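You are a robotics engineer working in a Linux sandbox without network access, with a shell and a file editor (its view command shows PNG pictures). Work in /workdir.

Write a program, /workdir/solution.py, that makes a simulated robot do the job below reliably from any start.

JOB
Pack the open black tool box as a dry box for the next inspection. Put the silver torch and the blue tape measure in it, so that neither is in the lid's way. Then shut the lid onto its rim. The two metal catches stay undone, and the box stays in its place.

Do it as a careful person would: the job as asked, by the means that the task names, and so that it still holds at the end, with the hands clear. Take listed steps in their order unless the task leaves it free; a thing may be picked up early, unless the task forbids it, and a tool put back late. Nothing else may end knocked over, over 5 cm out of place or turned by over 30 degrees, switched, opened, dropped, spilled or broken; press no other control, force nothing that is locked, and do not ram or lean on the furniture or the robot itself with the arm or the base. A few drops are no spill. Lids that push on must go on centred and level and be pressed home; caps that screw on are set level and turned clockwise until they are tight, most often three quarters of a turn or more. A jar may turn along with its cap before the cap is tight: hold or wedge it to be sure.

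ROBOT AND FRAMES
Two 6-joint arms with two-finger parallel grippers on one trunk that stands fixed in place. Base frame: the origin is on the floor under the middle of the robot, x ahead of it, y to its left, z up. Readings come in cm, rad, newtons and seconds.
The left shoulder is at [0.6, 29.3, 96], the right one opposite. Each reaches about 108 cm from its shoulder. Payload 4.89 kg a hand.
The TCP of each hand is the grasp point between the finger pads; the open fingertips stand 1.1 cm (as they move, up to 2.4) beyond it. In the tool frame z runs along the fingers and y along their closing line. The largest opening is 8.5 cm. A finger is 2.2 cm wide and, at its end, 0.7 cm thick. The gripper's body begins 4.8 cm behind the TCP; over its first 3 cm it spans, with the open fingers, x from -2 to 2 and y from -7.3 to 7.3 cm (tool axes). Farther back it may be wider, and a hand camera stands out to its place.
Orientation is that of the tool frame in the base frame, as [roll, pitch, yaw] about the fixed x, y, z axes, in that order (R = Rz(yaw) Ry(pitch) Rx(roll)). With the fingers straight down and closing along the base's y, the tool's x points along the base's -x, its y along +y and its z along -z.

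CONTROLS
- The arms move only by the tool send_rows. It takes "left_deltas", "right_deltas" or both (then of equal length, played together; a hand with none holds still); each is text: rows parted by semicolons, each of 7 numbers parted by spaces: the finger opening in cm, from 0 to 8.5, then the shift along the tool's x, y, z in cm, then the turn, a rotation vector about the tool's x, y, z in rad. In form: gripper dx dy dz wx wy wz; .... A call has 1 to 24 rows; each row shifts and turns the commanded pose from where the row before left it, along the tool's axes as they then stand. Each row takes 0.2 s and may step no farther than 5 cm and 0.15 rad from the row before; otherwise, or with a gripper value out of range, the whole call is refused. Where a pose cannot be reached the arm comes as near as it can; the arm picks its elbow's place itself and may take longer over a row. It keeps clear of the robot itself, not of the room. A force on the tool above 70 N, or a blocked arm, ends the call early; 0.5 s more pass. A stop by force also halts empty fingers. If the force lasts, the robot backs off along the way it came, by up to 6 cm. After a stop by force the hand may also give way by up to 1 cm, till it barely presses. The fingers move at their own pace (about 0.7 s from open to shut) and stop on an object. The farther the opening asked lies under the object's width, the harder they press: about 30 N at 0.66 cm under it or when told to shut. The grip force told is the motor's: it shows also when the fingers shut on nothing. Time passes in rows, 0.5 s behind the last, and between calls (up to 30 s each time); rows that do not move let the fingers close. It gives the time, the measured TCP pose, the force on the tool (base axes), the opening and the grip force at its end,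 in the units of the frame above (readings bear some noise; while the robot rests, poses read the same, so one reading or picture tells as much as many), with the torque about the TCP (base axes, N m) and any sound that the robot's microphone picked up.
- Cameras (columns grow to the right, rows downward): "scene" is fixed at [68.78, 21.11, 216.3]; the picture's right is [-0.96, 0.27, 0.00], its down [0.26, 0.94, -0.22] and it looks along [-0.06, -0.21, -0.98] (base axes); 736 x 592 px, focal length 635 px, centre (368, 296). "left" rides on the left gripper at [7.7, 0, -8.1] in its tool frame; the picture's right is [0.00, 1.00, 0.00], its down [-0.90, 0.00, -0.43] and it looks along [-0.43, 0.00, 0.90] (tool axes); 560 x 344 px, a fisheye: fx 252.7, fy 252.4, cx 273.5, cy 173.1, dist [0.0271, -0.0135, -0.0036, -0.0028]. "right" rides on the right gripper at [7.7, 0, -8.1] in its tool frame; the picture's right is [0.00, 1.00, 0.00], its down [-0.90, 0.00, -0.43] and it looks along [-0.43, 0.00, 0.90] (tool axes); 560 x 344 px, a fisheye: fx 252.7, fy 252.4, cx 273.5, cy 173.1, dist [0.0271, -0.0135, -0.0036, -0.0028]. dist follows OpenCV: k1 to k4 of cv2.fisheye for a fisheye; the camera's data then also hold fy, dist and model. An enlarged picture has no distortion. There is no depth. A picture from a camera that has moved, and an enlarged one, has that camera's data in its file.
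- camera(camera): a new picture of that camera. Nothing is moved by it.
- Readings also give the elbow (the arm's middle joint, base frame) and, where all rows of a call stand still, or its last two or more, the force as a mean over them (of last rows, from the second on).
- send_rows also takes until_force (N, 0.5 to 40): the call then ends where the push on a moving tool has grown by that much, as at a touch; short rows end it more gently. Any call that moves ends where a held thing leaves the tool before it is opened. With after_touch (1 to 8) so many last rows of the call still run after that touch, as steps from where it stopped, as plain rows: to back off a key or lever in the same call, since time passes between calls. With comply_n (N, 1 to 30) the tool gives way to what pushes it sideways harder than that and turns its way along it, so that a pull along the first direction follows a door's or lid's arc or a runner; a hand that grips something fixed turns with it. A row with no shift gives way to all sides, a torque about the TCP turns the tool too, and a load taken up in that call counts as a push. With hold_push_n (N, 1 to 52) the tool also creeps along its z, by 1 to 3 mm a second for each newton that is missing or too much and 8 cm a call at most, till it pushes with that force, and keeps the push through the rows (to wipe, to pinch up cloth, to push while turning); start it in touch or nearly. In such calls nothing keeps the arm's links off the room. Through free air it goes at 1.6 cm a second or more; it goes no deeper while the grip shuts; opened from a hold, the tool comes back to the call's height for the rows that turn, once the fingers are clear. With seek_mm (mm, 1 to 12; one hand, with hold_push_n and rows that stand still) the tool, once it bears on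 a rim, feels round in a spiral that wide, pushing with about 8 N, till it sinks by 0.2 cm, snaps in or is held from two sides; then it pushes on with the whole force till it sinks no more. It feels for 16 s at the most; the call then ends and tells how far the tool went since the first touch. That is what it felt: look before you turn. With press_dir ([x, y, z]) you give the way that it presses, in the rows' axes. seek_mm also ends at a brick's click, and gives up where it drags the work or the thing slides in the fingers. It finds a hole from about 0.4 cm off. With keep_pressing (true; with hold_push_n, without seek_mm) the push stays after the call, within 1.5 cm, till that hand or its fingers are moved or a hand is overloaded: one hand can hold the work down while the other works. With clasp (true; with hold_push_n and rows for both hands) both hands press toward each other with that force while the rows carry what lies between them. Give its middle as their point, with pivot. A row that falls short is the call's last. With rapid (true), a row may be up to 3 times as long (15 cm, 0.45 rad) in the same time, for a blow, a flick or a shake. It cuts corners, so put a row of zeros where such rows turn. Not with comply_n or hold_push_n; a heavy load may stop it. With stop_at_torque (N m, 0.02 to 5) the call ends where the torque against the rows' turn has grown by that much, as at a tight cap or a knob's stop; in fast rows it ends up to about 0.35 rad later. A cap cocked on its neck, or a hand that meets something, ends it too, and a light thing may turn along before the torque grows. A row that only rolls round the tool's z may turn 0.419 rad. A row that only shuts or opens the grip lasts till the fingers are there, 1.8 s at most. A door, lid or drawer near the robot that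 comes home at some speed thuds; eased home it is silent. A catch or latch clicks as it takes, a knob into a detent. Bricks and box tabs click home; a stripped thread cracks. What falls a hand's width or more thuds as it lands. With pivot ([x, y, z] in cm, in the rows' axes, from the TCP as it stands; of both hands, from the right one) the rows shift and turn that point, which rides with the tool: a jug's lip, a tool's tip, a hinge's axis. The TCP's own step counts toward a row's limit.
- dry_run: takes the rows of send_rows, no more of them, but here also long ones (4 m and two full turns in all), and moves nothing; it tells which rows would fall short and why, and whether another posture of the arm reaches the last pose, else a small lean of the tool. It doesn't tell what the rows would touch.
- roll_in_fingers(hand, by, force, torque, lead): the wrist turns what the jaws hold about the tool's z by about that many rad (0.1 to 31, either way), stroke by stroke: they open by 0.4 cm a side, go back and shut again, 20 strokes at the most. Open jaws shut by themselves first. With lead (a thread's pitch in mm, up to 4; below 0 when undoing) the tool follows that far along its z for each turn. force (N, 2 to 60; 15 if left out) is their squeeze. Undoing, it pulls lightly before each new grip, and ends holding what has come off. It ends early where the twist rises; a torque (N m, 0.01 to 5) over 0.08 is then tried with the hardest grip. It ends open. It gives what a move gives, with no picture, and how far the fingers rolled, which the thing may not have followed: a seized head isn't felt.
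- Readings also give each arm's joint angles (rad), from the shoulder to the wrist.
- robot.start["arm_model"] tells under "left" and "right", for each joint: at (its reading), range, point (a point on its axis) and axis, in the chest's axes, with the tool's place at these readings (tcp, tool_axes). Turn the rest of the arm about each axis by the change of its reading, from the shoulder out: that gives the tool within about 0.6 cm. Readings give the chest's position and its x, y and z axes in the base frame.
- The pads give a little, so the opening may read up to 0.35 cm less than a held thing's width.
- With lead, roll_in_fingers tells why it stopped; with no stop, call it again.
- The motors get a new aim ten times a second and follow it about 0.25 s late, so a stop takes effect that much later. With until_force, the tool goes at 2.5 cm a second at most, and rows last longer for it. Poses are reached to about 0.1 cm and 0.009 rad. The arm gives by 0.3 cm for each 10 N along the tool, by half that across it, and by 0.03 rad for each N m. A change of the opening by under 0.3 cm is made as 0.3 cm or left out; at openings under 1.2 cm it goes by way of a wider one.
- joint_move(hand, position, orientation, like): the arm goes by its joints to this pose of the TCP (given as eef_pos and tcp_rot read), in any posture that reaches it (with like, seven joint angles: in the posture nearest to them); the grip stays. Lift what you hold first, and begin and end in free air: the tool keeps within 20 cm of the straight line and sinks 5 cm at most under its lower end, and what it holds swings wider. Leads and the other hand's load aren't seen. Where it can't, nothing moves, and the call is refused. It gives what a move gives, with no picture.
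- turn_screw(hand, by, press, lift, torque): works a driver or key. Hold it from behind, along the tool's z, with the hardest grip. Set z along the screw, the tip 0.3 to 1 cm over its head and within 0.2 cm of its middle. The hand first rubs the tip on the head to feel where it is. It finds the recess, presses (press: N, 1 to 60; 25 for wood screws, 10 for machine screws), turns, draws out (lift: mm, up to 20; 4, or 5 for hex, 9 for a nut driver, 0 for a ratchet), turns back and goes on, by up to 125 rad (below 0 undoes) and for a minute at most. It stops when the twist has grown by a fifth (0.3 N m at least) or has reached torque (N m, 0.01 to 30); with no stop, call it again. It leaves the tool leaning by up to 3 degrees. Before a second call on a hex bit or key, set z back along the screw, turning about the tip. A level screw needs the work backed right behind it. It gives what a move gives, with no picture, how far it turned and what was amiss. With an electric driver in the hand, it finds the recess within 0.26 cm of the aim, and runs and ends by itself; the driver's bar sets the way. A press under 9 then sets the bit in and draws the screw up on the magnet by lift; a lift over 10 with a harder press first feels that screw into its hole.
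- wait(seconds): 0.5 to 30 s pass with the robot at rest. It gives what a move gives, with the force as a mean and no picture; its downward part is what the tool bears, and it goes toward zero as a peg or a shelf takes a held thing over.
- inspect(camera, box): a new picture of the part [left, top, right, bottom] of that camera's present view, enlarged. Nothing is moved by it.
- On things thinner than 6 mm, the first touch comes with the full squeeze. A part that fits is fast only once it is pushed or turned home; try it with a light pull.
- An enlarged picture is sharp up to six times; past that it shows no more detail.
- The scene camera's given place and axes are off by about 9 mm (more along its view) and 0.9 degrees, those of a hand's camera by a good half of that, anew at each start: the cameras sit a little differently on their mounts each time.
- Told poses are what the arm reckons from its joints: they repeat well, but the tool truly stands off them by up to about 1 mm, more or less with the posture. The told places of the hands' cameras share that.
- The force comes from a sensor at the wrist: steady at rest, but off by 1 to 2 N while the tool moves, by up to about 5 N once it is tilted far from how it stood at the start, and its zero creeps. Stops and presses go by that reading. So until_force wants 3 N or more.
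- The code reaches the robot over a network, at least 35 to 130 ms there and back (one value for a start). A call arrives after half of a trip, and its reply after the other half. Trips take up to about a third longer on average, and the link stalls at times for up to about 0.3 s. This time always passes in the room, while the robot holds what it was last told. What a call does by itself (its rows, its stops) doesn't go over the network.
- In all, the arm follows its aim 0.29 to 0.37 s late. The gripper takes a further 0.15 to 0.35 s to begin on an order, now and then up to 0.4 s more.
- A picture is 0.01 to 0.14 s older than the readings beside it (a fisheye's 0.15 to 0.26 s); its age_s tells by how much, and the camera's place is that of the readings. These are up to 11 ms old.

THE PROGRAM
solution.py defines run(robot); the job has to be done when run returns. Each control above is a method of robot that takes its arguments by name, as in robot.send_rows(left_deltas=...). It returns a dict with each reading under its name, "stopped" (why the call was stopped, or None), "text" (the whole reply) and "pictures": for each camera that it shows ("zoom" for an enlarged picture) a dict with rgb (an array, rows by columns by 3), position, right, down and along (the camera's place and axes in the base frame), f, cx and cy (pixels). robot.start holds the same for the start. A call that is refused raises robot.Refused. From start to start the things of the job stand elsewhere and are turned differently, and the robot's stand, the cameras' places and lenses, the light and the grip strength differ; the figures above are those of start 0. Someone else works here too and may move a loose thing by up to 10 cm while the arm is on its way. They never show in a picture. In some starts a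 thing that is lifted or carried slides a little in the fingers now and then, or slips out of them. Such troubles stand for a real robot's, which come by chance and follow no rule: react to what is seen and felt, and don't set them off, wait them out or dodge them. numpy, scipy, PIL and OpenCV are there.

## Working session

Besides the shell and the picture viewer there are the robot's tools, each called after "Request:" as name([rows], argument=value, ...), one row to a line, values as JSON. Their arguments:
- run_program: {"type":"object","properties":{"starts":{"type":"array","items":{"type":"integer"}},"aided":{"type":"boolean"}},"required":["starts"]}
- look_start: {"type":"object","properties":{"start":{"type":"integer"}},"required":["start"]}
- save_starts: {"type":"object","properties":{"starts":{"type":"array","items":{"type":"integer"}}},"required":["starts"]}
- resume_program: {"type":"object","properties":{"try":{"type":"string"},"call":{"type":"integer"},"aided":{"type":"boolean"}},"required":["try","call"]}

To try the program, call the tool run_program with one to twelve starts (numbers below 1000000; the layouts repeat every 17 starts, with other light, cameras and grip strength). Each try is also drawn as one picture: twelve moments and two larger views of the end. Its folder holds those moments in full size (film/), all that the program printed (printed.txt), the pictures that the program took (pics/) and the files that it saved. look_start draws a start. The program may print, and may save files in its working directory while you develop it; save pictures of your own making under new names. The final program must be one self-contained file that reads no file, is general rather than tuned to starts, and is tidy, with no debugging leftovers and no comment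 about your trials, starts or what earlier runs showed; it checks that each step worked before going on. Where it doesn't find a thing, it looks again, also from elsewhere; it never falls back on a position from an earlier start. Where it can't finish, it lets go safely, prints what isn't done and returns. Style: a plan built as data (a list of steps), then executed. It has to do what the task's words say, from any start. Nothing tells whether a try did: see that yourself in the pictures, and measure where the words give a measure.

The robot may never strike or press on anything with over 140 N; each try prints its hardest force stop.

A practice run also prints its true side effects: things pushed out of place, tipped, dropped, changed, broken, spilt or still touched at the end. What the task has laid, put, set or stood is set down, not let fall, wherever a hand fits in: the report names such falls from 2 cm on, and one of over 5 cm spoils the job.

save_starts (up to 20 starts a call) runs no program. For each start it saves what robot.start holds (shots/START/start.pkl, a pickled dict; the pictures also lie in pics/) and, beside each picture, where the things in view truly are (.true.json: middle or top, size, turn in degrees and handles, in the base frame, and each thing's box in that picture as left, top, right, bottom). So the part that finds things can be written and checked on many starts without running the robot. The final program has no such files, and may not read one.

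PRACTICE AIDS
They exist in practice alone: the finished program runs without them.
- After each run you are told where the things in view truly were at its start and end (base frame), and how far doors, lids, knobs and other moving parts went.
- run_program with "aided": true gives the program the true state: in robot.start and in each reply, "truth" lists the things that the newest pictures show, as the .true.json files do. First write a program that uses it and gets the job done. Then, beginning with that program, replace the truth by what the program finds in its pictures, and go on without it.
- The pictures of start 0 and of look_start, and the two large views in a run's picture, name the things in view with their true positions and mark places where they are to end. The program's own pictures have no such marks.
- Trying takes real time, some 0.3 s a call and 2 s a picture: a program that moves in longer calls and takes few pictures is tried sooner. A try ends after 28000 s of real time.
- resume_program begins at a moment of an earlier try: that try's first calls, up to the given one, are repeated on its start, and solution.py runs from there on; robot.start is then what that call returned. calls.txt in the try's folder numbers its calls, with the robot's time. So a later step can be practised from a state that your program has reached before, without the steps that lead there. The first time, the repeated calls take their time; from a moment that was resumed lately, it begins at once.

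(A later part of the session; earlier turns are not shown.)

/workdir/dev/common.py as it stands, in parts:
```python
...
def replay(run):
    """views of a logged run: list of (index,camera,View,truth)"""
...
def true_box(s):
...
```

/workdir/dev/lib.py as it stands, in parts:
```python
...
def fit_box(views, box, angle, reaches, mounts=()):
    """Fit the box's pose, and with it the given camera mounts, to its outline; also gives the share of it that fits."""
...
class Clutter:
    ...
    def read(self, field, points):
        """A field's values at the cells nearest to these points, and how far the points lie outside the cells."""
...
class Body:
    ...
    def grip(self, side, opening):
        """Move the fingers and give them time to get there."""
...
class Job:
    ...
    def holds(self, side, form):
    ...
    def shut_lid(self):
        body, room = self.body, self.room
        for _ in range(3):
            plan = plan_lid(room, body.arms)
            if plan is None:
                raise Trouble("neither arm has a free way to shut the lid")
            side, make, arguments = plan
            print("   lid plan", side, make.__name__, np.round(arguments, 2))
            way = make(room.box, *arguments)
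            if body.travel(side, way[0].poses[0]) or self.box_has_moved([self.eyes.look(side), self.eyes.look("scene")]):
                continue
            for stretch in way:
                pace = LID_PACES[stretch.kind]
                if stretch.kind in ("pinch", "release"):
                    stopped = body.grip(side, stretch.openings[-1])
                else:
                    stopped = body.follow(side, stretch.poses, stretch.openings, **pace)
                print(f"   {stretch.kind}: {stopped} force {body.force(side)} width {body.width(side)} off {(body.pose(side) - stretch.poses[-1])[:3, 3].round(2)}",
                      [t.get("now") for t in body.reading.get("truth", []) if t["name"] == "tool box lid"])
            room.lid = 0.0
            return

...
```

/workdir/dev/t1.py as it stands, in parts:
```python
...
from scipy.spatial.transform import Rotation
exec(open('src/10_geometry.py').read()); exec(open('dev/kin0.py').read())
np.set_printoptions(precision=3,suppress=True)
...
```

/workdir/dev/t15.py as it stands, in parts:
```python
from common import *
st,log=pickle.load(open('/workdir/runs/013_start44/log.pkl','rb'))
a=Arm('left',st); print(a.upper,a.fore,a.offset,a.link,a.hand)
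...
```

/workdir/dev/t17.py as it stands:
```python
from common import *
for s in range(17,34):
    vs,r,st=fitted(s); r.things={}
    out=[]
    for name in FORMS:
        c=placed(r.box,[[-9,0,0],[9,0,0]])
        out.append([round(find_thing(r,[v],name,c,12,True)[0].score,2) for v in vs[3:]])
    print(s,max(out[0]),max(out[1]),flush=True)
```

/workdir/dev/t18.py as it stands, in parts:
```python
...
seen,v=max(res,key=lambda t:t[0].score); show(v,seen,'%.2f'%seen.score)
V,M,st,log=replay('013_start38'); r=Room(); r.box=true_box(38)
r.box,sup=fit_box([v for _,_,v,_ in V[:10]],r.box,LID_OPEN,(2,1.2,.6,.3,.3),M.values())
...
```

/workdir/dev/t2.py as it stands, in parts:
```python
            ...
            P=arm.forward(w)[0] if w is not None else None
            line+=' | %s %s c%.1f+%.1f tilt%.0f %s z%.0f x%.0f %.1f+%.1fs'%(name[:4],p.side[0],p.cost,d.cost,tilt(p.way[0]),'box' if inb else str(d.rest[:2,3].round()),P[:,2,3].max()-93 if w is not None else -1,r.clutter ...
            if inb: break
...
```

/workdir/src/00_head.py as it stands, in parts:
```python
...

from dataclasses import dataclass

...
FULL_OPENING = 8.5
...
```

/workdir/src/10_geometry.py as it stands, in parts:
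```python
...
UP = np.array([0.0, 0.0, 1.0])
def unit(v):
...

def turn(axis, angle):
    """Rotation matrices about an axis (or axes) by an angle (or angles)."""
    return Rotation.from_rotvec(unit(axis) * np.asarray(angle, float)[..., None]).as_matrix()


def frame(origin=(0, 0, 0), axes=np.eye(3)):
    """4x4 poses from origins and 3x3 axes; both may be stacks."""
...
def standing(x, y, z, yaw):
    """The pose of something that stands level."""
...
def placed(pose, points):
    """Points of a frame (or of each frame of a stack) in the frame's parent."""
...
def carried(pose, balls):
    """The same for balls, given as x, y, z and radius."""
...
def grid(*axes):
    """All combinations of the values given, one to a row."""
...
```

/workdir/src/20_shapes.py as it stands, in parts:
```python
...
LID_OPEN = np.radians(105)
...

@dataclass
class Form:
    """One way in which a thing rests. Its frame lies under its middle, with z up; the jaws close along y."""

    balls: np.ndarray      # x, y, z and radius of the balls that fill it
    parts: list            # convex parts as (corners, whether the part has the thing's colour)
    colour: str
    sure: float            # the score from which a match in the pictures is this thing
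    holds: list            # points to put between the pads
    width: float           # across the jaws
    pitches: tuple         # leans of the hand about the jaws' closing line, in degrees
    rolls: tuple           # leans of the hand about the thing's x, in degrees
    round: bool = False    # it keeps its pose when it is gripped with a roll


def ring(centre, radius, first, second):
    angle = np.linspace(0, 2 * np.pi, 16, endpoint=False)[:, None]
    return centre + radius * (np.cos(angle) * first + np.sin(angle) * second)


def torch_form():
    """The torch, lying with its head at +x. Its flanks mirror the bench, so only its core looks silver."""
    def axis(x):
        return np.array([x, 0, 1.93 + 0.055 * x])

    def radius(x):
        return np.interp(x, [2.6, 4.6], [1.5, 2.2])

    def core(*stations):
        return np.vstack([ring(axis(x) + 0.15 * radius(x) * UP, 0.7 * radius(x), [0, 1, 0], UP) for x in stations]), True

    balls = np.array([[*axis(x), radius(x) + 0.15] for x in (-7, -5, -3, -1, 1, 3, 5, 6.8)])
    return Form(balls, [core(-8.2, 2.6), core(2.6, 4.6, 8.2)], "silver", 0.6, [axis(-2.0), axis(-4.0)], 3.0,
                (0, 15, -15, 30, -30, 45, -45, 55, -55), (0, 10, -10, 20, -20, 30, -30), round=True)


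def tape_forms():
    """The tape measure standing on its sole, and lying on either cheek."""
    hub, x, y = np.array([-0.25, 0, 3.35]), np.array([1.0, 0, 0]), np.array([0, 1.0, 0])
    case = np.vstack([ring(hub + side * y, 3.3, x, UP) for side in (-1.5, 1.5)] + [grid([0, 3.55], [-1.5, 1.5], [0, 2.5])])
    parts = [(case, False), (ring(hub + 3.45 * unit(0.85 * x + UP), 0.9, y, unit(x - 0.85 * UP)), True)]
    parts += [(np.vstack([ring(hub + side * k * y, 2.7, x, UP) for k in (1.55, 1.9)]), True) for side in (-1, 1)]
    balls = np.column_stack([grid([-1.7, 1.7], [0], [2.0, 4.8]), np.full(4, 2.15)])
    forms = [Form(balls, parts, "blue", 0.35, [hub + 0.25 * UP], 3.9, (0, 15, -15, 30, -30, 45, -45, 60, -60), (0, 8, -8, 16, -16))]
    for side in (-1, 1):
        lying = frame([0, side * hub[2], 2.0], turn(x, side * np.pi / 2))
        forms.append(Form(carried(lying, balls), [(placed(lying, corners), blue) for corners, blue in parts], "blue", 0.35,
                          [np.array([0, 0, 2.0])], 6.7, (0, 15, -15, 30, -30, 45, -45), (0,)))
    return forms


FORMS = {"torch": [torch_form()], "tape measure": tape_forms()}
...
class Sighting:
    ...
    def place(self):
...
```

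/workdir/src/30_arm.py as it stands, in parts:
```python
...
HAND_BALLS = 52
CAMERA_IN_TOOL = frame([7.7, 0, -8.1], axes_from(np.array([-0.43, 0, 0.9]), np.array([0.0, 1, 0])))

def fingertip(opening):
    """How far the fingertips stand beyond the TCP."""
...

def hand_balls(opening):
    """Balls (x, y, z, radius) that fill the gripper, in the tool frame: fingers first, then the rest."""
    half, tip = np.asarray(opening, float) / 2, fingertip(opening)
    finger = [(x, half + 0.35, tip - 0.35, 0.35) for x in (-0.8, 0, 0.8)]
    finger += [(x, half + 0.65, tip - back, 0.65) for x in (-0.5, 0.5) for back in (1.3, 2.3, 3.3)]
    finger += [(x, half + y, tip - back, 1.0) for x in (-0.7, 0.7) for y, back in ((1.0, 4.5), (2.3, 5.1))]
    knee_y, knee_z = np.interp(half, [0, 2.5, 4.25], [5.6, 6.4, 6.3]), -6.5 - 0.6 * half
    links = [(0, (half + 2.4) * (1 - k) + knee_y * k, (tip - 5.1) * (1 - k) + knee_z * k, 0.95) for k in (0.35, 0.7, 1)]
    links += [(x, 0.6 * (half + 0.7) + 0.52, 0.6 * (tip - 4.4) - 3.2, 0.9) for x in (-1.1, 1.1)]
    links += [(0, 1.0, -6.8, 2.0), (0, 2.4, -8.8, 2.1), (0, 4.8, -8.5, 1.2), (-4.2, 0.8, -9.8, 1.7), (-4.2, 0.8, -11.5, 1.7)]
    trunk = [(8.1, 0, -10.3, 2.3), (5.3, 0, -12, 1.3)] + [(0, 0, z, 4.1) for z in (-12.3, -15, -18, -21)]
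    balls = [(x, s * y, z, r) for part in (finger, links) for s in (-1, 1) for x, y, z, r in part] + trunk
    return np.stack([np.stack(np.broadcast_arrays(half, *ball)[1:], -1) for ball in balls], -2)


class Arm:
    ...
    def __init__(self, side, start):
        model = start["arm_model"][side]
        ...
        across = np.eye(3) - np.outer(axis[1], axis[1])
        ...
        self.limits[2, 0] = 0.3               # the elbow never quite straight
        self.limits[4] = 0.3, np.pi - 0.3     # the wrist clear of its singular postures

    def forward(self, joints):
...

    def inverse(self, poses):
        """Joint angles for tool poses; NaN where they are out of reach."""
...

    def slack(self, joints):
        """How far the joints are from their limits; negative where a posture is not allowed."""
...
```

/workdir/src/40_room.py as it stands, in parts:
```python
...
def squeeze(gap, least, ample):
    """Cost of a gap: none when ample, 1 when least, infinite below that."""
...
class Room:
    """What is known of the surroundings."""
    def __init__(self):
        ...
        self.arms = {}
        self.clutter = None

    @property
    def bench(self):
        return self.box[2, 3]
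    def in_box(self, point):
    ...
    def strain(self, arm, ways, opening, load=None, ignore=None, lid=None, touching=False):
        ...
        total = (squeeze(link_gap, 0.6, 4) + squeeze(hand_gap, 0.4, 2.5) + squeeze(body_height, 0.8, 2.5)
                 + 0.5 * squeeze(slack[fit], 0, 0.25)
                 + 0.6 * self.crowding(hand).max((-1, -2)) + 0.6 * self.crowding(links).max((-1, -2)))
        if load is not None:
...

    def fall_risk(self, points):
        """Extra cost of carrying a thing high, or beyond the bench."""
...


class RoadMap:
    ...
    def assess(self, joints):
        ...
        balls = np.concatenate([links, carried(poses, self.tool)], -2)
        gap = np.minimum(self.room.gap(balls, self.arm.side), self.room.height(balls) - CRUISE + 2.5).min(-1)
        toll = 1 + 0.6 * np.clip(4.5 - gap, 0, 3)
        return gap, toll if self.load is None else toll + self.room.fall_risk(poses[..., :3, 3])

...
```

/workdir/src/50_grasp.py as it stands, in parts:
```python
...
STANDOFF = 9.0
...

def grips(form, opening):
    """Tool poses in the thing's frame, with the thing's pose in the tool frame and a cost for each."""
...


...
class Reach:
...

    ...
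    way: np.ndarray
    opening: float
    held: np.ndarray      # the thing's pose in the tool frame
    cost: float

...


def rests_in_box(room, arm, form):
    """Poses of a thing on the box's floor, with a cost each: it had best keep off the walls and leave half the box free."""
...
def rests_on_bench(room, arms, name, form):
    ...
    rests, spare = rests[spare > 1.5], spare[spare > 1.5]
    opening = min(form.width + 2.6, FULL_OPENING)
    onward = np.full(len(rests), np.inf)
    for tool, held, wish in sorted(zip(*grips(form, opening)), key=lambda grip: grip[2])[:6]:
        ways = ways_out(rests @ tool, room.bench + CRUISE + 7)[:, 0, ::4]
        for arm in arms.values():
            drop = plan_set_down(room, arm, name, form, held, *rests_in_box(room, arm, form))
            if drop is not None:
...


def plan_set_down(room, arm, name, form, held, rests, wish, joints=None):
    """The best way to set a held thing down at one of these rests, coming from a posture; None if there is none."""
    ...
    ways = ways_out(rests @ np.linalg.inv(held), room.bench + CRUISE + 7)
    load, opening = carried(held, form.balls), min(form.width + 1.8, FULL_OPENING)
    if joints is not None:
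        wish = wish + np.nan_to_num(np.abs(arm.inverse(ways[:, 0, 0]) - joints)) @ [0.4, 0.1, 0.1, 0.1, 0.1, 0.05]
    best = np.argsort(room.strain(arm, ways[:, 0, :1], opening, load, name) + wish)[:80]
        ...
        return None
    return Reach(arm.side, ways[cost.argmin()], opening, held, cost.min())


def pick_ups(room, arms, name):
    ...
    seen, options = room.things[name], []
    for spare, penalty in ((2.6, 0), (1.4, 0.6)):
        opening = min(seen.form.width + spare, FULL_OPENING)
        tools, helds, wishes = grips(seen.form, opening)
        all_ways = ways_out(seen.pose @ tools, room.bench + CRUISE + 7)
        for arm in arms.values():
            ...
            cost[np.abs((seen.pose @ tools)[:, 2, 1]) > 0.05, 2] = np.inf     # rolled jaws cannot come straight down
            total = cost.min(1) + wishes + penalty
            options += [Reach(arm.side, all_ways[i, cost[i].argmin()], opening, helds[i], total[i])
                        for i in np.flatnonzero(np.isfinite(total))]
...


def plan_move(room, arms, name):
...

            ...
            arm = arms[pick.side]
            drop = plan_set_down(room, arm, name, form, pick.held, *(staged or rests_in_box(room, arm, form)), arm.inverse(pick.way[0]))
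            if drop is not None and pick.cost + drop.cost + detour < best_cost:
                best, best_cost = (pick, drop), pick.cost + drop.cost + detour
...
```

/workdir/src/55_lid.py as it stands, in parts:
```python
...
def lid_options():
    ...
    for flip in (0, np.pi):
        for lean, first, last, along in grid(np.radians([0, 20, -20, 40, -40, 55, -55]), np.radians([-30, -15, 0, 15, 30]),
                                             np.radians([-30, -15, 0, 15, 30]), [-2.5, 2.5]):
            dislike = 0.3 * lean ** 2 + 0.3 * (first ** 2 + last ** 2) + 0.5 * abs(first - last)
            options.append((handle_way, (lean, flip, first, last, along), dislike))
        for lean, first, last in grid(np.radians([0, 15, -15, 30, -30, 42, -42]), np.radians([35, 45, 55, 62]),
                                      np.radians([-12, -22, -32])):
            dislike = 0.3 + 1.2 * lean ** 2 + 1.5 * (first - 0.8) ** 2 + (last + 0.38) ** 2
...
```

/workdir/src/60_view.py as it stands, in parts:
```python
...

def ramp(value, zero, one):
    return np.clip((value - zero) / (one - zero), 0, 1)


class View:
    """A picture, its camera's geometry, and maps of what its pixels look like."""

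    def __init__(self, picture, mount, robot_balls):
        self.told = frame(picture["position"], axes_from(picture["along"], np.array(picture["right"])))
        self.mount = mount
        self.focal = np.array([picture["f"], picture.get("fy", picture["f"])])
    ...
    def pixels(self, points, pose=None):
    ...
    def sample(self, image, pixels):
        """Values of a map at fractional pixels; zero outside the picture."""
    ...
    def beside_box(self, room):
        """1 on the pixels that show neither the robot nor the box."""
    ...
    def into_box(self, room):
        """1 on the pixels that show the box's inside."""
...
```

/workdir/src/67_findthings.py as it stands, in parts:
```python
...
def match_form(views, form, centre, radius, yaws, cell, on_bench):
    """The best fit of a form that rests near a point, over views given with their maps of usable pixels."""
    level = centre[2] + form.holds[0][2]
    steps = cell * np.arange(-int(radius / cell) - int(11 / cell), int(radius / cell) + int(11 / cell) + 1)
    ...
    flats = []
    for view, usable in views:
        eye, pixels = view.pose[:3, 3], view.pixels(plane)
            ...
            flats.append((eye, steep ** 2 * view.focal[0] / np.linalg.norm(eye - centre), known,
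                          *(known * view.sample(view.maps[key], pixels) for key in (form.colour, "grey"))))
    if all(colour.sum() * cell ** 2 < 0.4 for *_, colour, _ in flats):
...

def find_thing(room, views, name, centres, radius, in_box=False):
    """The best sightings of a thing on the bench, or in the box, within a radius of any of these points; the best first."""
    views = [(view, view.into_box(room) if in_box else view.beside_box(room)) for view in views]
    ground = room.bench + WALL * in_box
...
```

View /workdir/view/a.png

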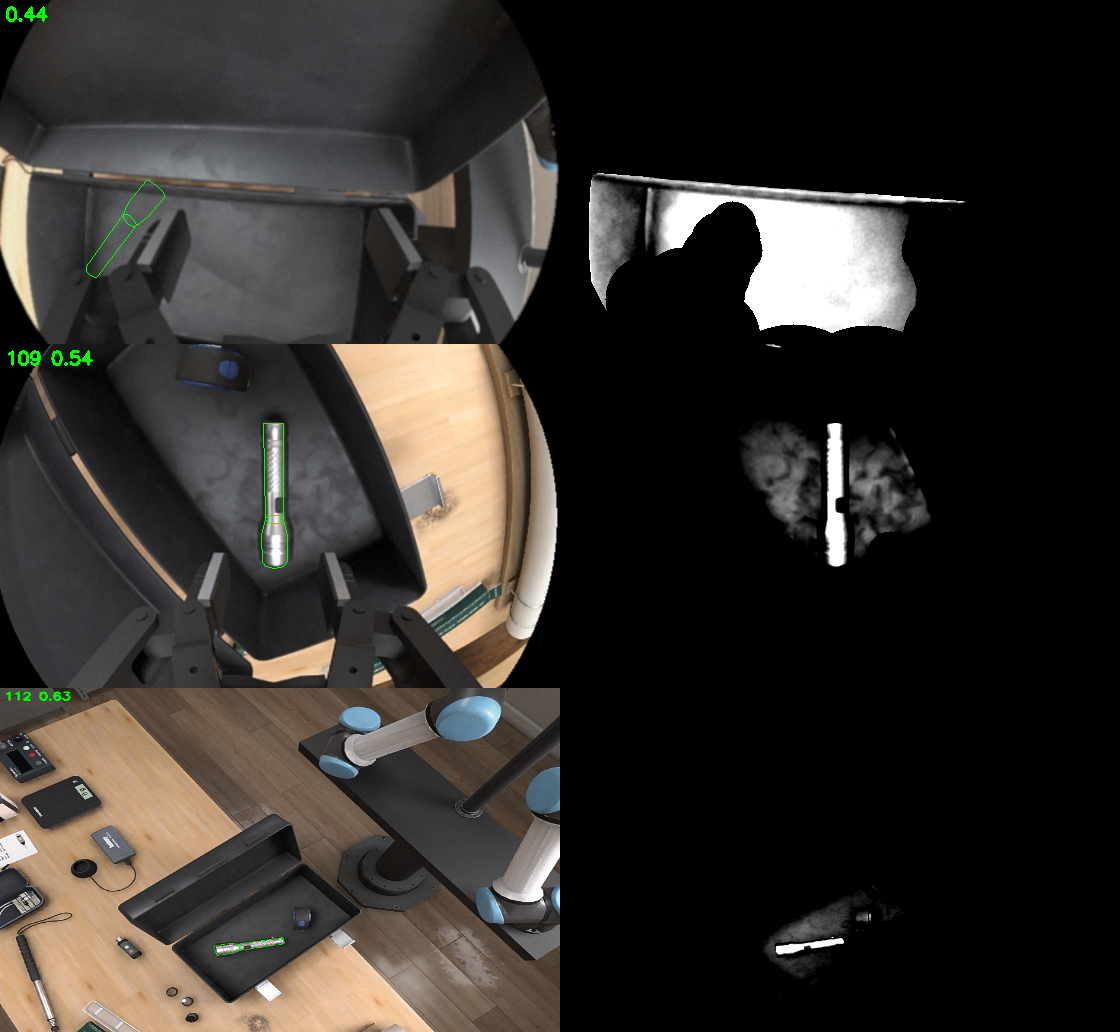

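```bash
cd /workdir; python3 - <<'E'
import re
def sub(f,a,b,c=1):
    s=open(f).read(); assert a in s,(f,a); open(f,'w').write(s.replace(a,b) if c==0 else s.replace(a,b,c))

# ---- shapes
f='src/20_shapes.py'
sub(f,'''@dataclass
class Form:
    """One way in which a thing rests. Its frame lies under its middle, with z up; the jaws close along y."""

    balls: np.ndarray      # x, y, z and radius of the balls that fill it
    parts: list            # convex parts as (corners, whether the part has the thing's colour)
    colour: str
    sure: float            # the score from which a match in the pictures is this thing
    holds: list            # points to put between the pads
    width: float           # across the jaws
    pitches: tuple         # leans of the hand about the jaws' closing line, in degrees
    rolls: tuple           # leans of the hand about the thing's x, in degrees
    round: bool = False    # it keeps its pose when it is gripped with a roll
''','''@dataclass
class Hold:
    """A place at which a thing can be gripped."""

    frame: np.ndarray      # in the thing's frame: its origin goes between the pads, which close along its y
    width: float           # across the jaws
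    pitches: tuple         # leans of the hand about y, either way, in degrees
    rolls: tuple = ()      # the same about x
    dislike: float = 0.0
    round: bool = False    # the thing keeps its pose when it is gripped with a roll

    def opening(self, spare):
        return min(self.width + spare, FULL_OPENING)


@dataclass
class Form:
    """One way in which a thing rests. Its frame lies under its middle, with z up."""

    balls: np.ndarray      # x, y, z and radius of the balls that fill it
    parts: list            # convex parts as (corners, whether the part has the thing's colour)
    colour: str
    sure: float            # the score from which a match in the pictures is this thing
    holds: list
''')
sub(f,'''    return Form(balls, [core(-8.2, 2.6), core(2.6, 4.6, 8.2)], "silver", 0.6, [axis(-2.0), axis(-4.0)], 3.0,
                (0, 15, -15, 30, -30, 45, -45, 55, -55), (0, 10, -10, 20, -20, 30, -30), round=True)
''','''    holds = [Hold(frame(axis(x)), 3.0, (15, 30, 45, 55), (10, 20, 30), dislike, True) for x, dislike in ((-2, 0), (-4, 0.5))]
    return Form(balls, [core(-8.2, 2.6), core(2.6, 4.6, 8.2)], "silver", 0.6, holds)
''')
sub(f,'''    forms = [Form(balls, parts, "blue", 0.35, [hub + 0.25 * UP], 3.9, (0, 15, -15, 30, -30, 45, -45, 60, -60), (0, 8, -8, 16, -16))]
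''','''    by_cheeks = Hold(frame(hub + 0.25 * UP), 3.4, (15, 30, 45, 60), (8, 16))
    by_rim = Hold(standing(*hub + 0.7 * UP, np.pi / 2), 6.7, (15, 30), dislike=0.5)
    forms = [Form(balls, parts, "blue", 0.35, [by_cheeks, by_rim])]
''')
sub(f,'''        forms.append(Form(carried(lying, balls), [(placed(lying, corners), blue) for corners, blue in parts], "blue", 0.35,
                          [np.array([0, 0, 2.0])], 6.7, (0, 15, -15, 30, -30, 45, -45), (0,)))
''','''        holds = [Hold(standing(-0.1, 0, 1.7, yaw), 6.7, (15, 30, 45), dislike=0.3 * yaw) for yaw in (0, np.pi / 2)]
        forms.append(Form(carried(lying, balls), [(placed(lying, corners), blue) for corners, blue in parts], "blue", 0.35, holds))
''')
sub(f,'lying = frame([0, side * hub[2], 2.0]','lying = frame([0, side * hub[2], 1.7]')

# ---- arm
f='src/30_arm.py'
sub(f,'''        self.limits[4] = 0.3, np.pi - 0.3     # the wrist clear of its singular postures
''','''        self.limits[4] = 0.3, 2.52            # the wrist neither singular nor folded onto itself
''')
sub(f,'''def hand_balls(opening):''','''def hand_balls(opening):''')
sub(f,'''CAMERA_IN_TOOL =''','''HAND_HULL = np.array([[0, 0, -1, 5.0], [0, 0, -7, 7.5], [8, 0, -10, 2.5], [0, 0, -15, 4.5]])
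CAMERA_IN_TOOL =''')
sub(f,'''    def inverse(self, poses):''','''    def self_gap(self, poses, links):
        """How far hand and wrist keep from the rest of this arm, beyond the berth that the robot insists on."""
        def gap(a, b):
            a, b = a[..., None, :], b[..., None, :, :]
            return (np.linalg.norm(a[..., :3] - b[..., :3], axis=-1) - a[..., 3] - b[..., 3]).min((-1, -2))

        hand, shoulder = carried(poses, HAND_HULL), np.array([[*self.base * self.mirror, 8.5]])
        distal = np.concatenate([links[..., 15::2, :], hand], -2)
        return np.minimum(np.minimum(gap(distal, links[..., :6, :]), gap(distal, shoulder)) - 3.3, gap(hand, links[..., 6:12, :]) - 2)

    def inverse(self, poses):''')

# ---- room
f='src/40_room.py'
sub(f,'''+ 0.5 * squeeze(slack[fit], 0, 0.25)
''','''+ 0.5 * squeeze(slack[fit], 0, 0.25) + 0.5 * squeeze(arm.self_gap(ways[fit], links).min(-1), 0, 3)
''')
sub(f,'''CRUISE + 2.5).min(-1)
''','''CRUISE + 2.5).min(-1)
        gap = np.minimum(gap, self.arm.self_gap(poses, links) + 1.5)
''')
sub(f,'''        self.clutter = None

''','''        self.clutter = None
        self.bumps = []     # tool poses on the way to which a hand met something unseen

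''')
sub(f,'''    def fall_risk(self''','''    def shunned(self, poses):
        """Extra cost of tool poses that are much like one that ended in a bump."""
        cost = np.zeros(len(poses))
        for bump in self.bumps:
            alike = np.minimum(poses[:, :3, 2] @ bump[:3, 2], np.abs(poses[:, :3, 1] @ bump[:3, 1]))
            cost += 2 * ramp(alike, 0.85, 1) * (np.linalg.norm(poses[:, :3, 3] - bump[:3, 3], axis=1) < 4)
        return cost

    def fall_risk(self''')

# ---- geometry
sub('src/60_view.py','''def ramp(value, zero, one):
    return np.clip((value - zero) / (one - zero), 0, 1)


''','')
sub('src/10_geometry.py','''def turn(axis''','''def ramp(value, zero, one):
    return np.clip((value - zero) / (one - zero), 0, 1)


def either_way(*degrees):
    """Zero and these angles to both sides, in rad."""
    return np.radians([0, *degrees, *np.negative(degrees)])


def turn(axis''')

# ---- grasp
f='src/50_grasp.py'
s=open(f).read()
a=s.index('def grips('); b=s.index('@dataclass\nclass Reach')
s=s[:a]+'''def grips(hold, opening):
    """Tool poses in the thing's frame, with the thing's pose in the tool frame and a cost for each."""
    found, tip = [], fingertip(hold.width)
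    corners = np.vstack([grid([-1.1, 1.1], [-w / 2 - 0.7, w / 2 + 0.7], [fingertip(w)]) for w in (hold.width, opening)])
    for pitch, roll, flip in grid(either_way(*hold.pitches), either_way(*hold.rolls), [0, np.pi]):
        square = turn([0, 1, 0], pitch) @ np.diag([-1.0, 1, -1]) @ turn(UP, flip)
        axes = turn([1, 0, 0], roll) @ square
        lowest = hold.frame[2, 3] + (corners @ axes.T)[:, 2].min()
        back = max(tip - 1.7, (0.3 - lowest) / -axes[2, 2])
        sight = unit(axes @ (CAMERA_IN_TOOL[:3, 3] - [0, 0, STANDOFF]))
        if tip - back < 0.25 or sight[2] < 0.5:
            continue
        tool, gripped = (hold.frame @ frame(-back * way[:, 2], way) for way in (axes, axes if hold.round else square))
        cost = hold.dislike + 0.35 * pitch ** 2 + (1.5 if hold.round else 8) * roll ** 2 + 0.8 * max(1.2 - tip + back, 0) ** 2
        found.append((tool, np.linalg.inv(gripped), cost))
    return [np.array(column) for column in zip(*found)]


'''+s[b:]
open(f,'w').write(s)
sub(f,'''    opening: float
    held: np.ndarray ''','''    opening: float
    hold: Hold
    held: np.ndarray ''')
sub(f,'''    opening = min(form.width + 2.6, FULL_OPENING)
    onward = np.full(len(rests), np.inf)
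    for tool, held, wish in sorted(zip(*grips(form, opening)), key=lambda grip: grip[2])[:6]:''','''    hold, onward = form.holds[0], np.full(len(rests), np.inf)
    opening = hold.opening(2.6)
    for tool, held, wish in sorted(zip(*grips(hold, opening)), key=lambda grip: grip[2])[:6]:''')
sub(f,'plan_set_down(room, arm, name, form, held, *rests_in_box','plan_set_down(room, arm, name, form, hold, held, *rests_in_box')
sub(f,'def plan_set_down(room, arm, name, form, held,','def plan_set_down(room, arm, name, form, hold, held,')
sub(f,'min(form.width + 1.8, FULL_OPENING)','hold.opening(1.8)')
sub(f,'''    if joints is not None:
        wish = wish +''','''    wish = wish + room.shunned(ways[:, 0, 0])
    if joints is not None:
        wish = wish +''')
sub(f,'opening, held, cost.min())','opening, hold, held, cost.min())')
sub(f,'''    for spare, penalty in ((2.6, 0), (1.4, 0.6)):
        opening = min(seen.form.width + spare, FULL_OPENING)
        tools, helds, wishes = grips(seen.form, opening)
''','''    for hold, (spare, penalty) in itertools.product(seen.form.holds, ((2.6, 0), (1.4, 0.6))):
        opening = hold.opening(spare)
        tools, helds, wishes = grips(hold, opening)
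''')
sub(f,'total = cost.min(1) + wishes + penalty','total = cost.min(1) + wishes + penalty + room.shunned(seen.pose @ tools)')
sub(f,'opening, helds[i], total[i])','opening, hold, helds[i], total[i])')
sub(f,'''            drop = plan_set_down(room, arm, name, form, pick.held, *(staged or rests_in_box(room, arm, form)), arm.inverse(pick.way[0]))
''','''            rests = staged or rests_in_box(room, arm, form)
            drop = plan_set_down(room, arm, name, form, pick.hold, pick.held, *rests, arm.inverse(pick.way[0]))
''')
sub('src/00_head.py','from dataclasses','import itertools\nfrom dataclasses')

# ---- lid
f='src/55_lid.py'
sub(f,'''grid(np.radians([0, 20, -20, 40, -40, 55, -55]), np.radians([-30, -15, 0, 15, 30]),
                                             np.radians([-30, -15, 0, 15, 30]), [-2.5, 2.5]):''','''grid(either_way(20, 40, 55), either_way(15, 30), either_way(15, 30), [-2.5, 2.5]):''')
sub(f,'''grid(np.radians([0, 15, -15, 30, -30, 42, -42]), np.radians([35, 45, 55, 62]),
                                      np.radians([-12, -22, -32])):''','''grid(either_way(15, 30, 42), np.radians([35, 45, 55, 62]), np.radians([-12, -22, -32])):''')

# ---- finder
f='src/67_findthings.py'
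sub(f,'over views given with their maps of usable pixels."""\n    level = centre[2] + form.holds[0][2]','over views given with their maps of usable and coloured pixels."""\n    level = centre[2] + form.holds[0].frame[2, 3]')
sub(f,'for view, usable in views:','for view, usable, colour in views:')
sub(f,'*(known * view.sample(view.maps[key], pixels) for key in (form.colour, "grey"))))','*(known * view.sample(image, pixels) for image in (colour, view.maps["grey"]))))')
sub(f,'''def find_thing(room''','''def search_maps(room, view, colour, in_box):
    """A view with its maps of usable and of coloured pixels; in the glossy box, silver has to outshine the floor."""
    usable, coloured = view.into_box(room) if in_box else view.beside_box(room), view.maps[colour]
    if in_box and colour == "silver" and usable.any():
        light = view.maps["light"]
        coloured = coloured * ramp(light / max(np.percentile(light[usable > 0], 80), 0.1), 1.1, 1.5)
    return view, usable, coloured


def find_thing(room''')
sub(f,'views = [(view, view.into_box(room) if in_box else view.beside_box(room)) for view in views]','views = [search_maps(room, view, FORMS[name][0].colour, in_box) for view in views]')
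E
dev/build.sh; cd dev; sed -i 's/seen.form.width/p.hold.width/; s/p.side\[0\],p.cost/p.side[0]+str([h is p.hold for h in seen.form.holds].index(True)),p.cost/' t2.py
cat > t19.py <<'E'
from common import *
for run,s in (('012_start34',34),('013_start35',35),('013_start38',38),('013_start44',44)):
    V,M,st,log=replay(run); r=Room(); r.box=true_box(s)
    r.box,sup=fit_box([v for _,_,v,_ in V[:10]],r.box,LID_OPEN,(2,1.2,.6,.3,.3),M.values()); out=[]
    for i,c,v,T in V[10:]:
        T={t['name']:t for t in T or []}
        if 'torch' in T and r.in_box(np.array(T['torch']['centre'])) and T['torch']['centre'][2]<96 and T.get('tool box lid',{}).get('now',105)>100:
            seen=find_thing(r,[v],'torch',[T['torch']['centre']],12,True)[0]; out.append('%s%d %.2f(%.1f)'%(c[0],i,seen.score,np.linalg.norm(seen.place[:2]-T['torch']['centre'][:2])))
    print(s,*out)
E
python3 t19.py & python3 t17.py | tr '\n' ';'; wait
```

```text
34 r81 0.73(0.2) r84 0.79(0.2) l88 0.59(0.2) r93 0.72(0.4) s95 0.05(4.8)
35 r80 0.71(0.5) l86 0.00(0.0) l89 0.00(0.0) s95 0.71(0.5) l98 0.00(0.0) l101 0.00(0.0) l105 0.00(0.0) l108 0.00(0.0) l114 0.06(11.7) s116 0.68(0.6) l122 0.21(11.2) r128 0.01(19.1) r131 0.00(0.0) r136 0.75(1.2) s138 0.00(0.0) r144 0.82(0.7) r147 0.73(0.4) r150 0.75(0.5) r153 0.66(0.7) s155 0.71(0.5)
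38 l109 0.58(1.0) s112 0.70(0.3) l116 0.60(0.4) l120 0.65(0.2) r124 0.00(0.0) r127 0.00(0.0) r130 0.00(0.0) r134 0.00(0.0) r137 0.00(0.0) r141 0.00(0.0) l145 0.56(1.8) l148 0.29(5.9) l151 0.55(0.5) l155 0.66(0.3) l158 0.66(0.3) l161 0.65(0.1) l164 0.73(0.4) s166 0.69(0.3)
44 r77 0.77(0.2) l82 0.08(3.4) l85 0.00(0.0) l90 0.53(0.4) s92 0.76(0.5) l98 0.53(0.4) l101 0.60(0.4) s104 0.77(0.5) l107 0.56(0.3) l110 0.60(0.4) l113 0.54(1.0) s119 0.77(0.5)
17 0.03 0.0;18 0.12 0.0;19 0.06 0.0;20 0.07 0.0;21 0.05 0.08;22 0.17 0.0;23 0.06 0.0;24 0.07 0.0;25 0.11 0.0;26 0.15 0.0;27 0.04 0.0;28 0.08 0.0;29 0.06 0.0;30 0.06 0.0;31 0.08 0.0;32 0.05 0.0;33 0.13 0.0;
```

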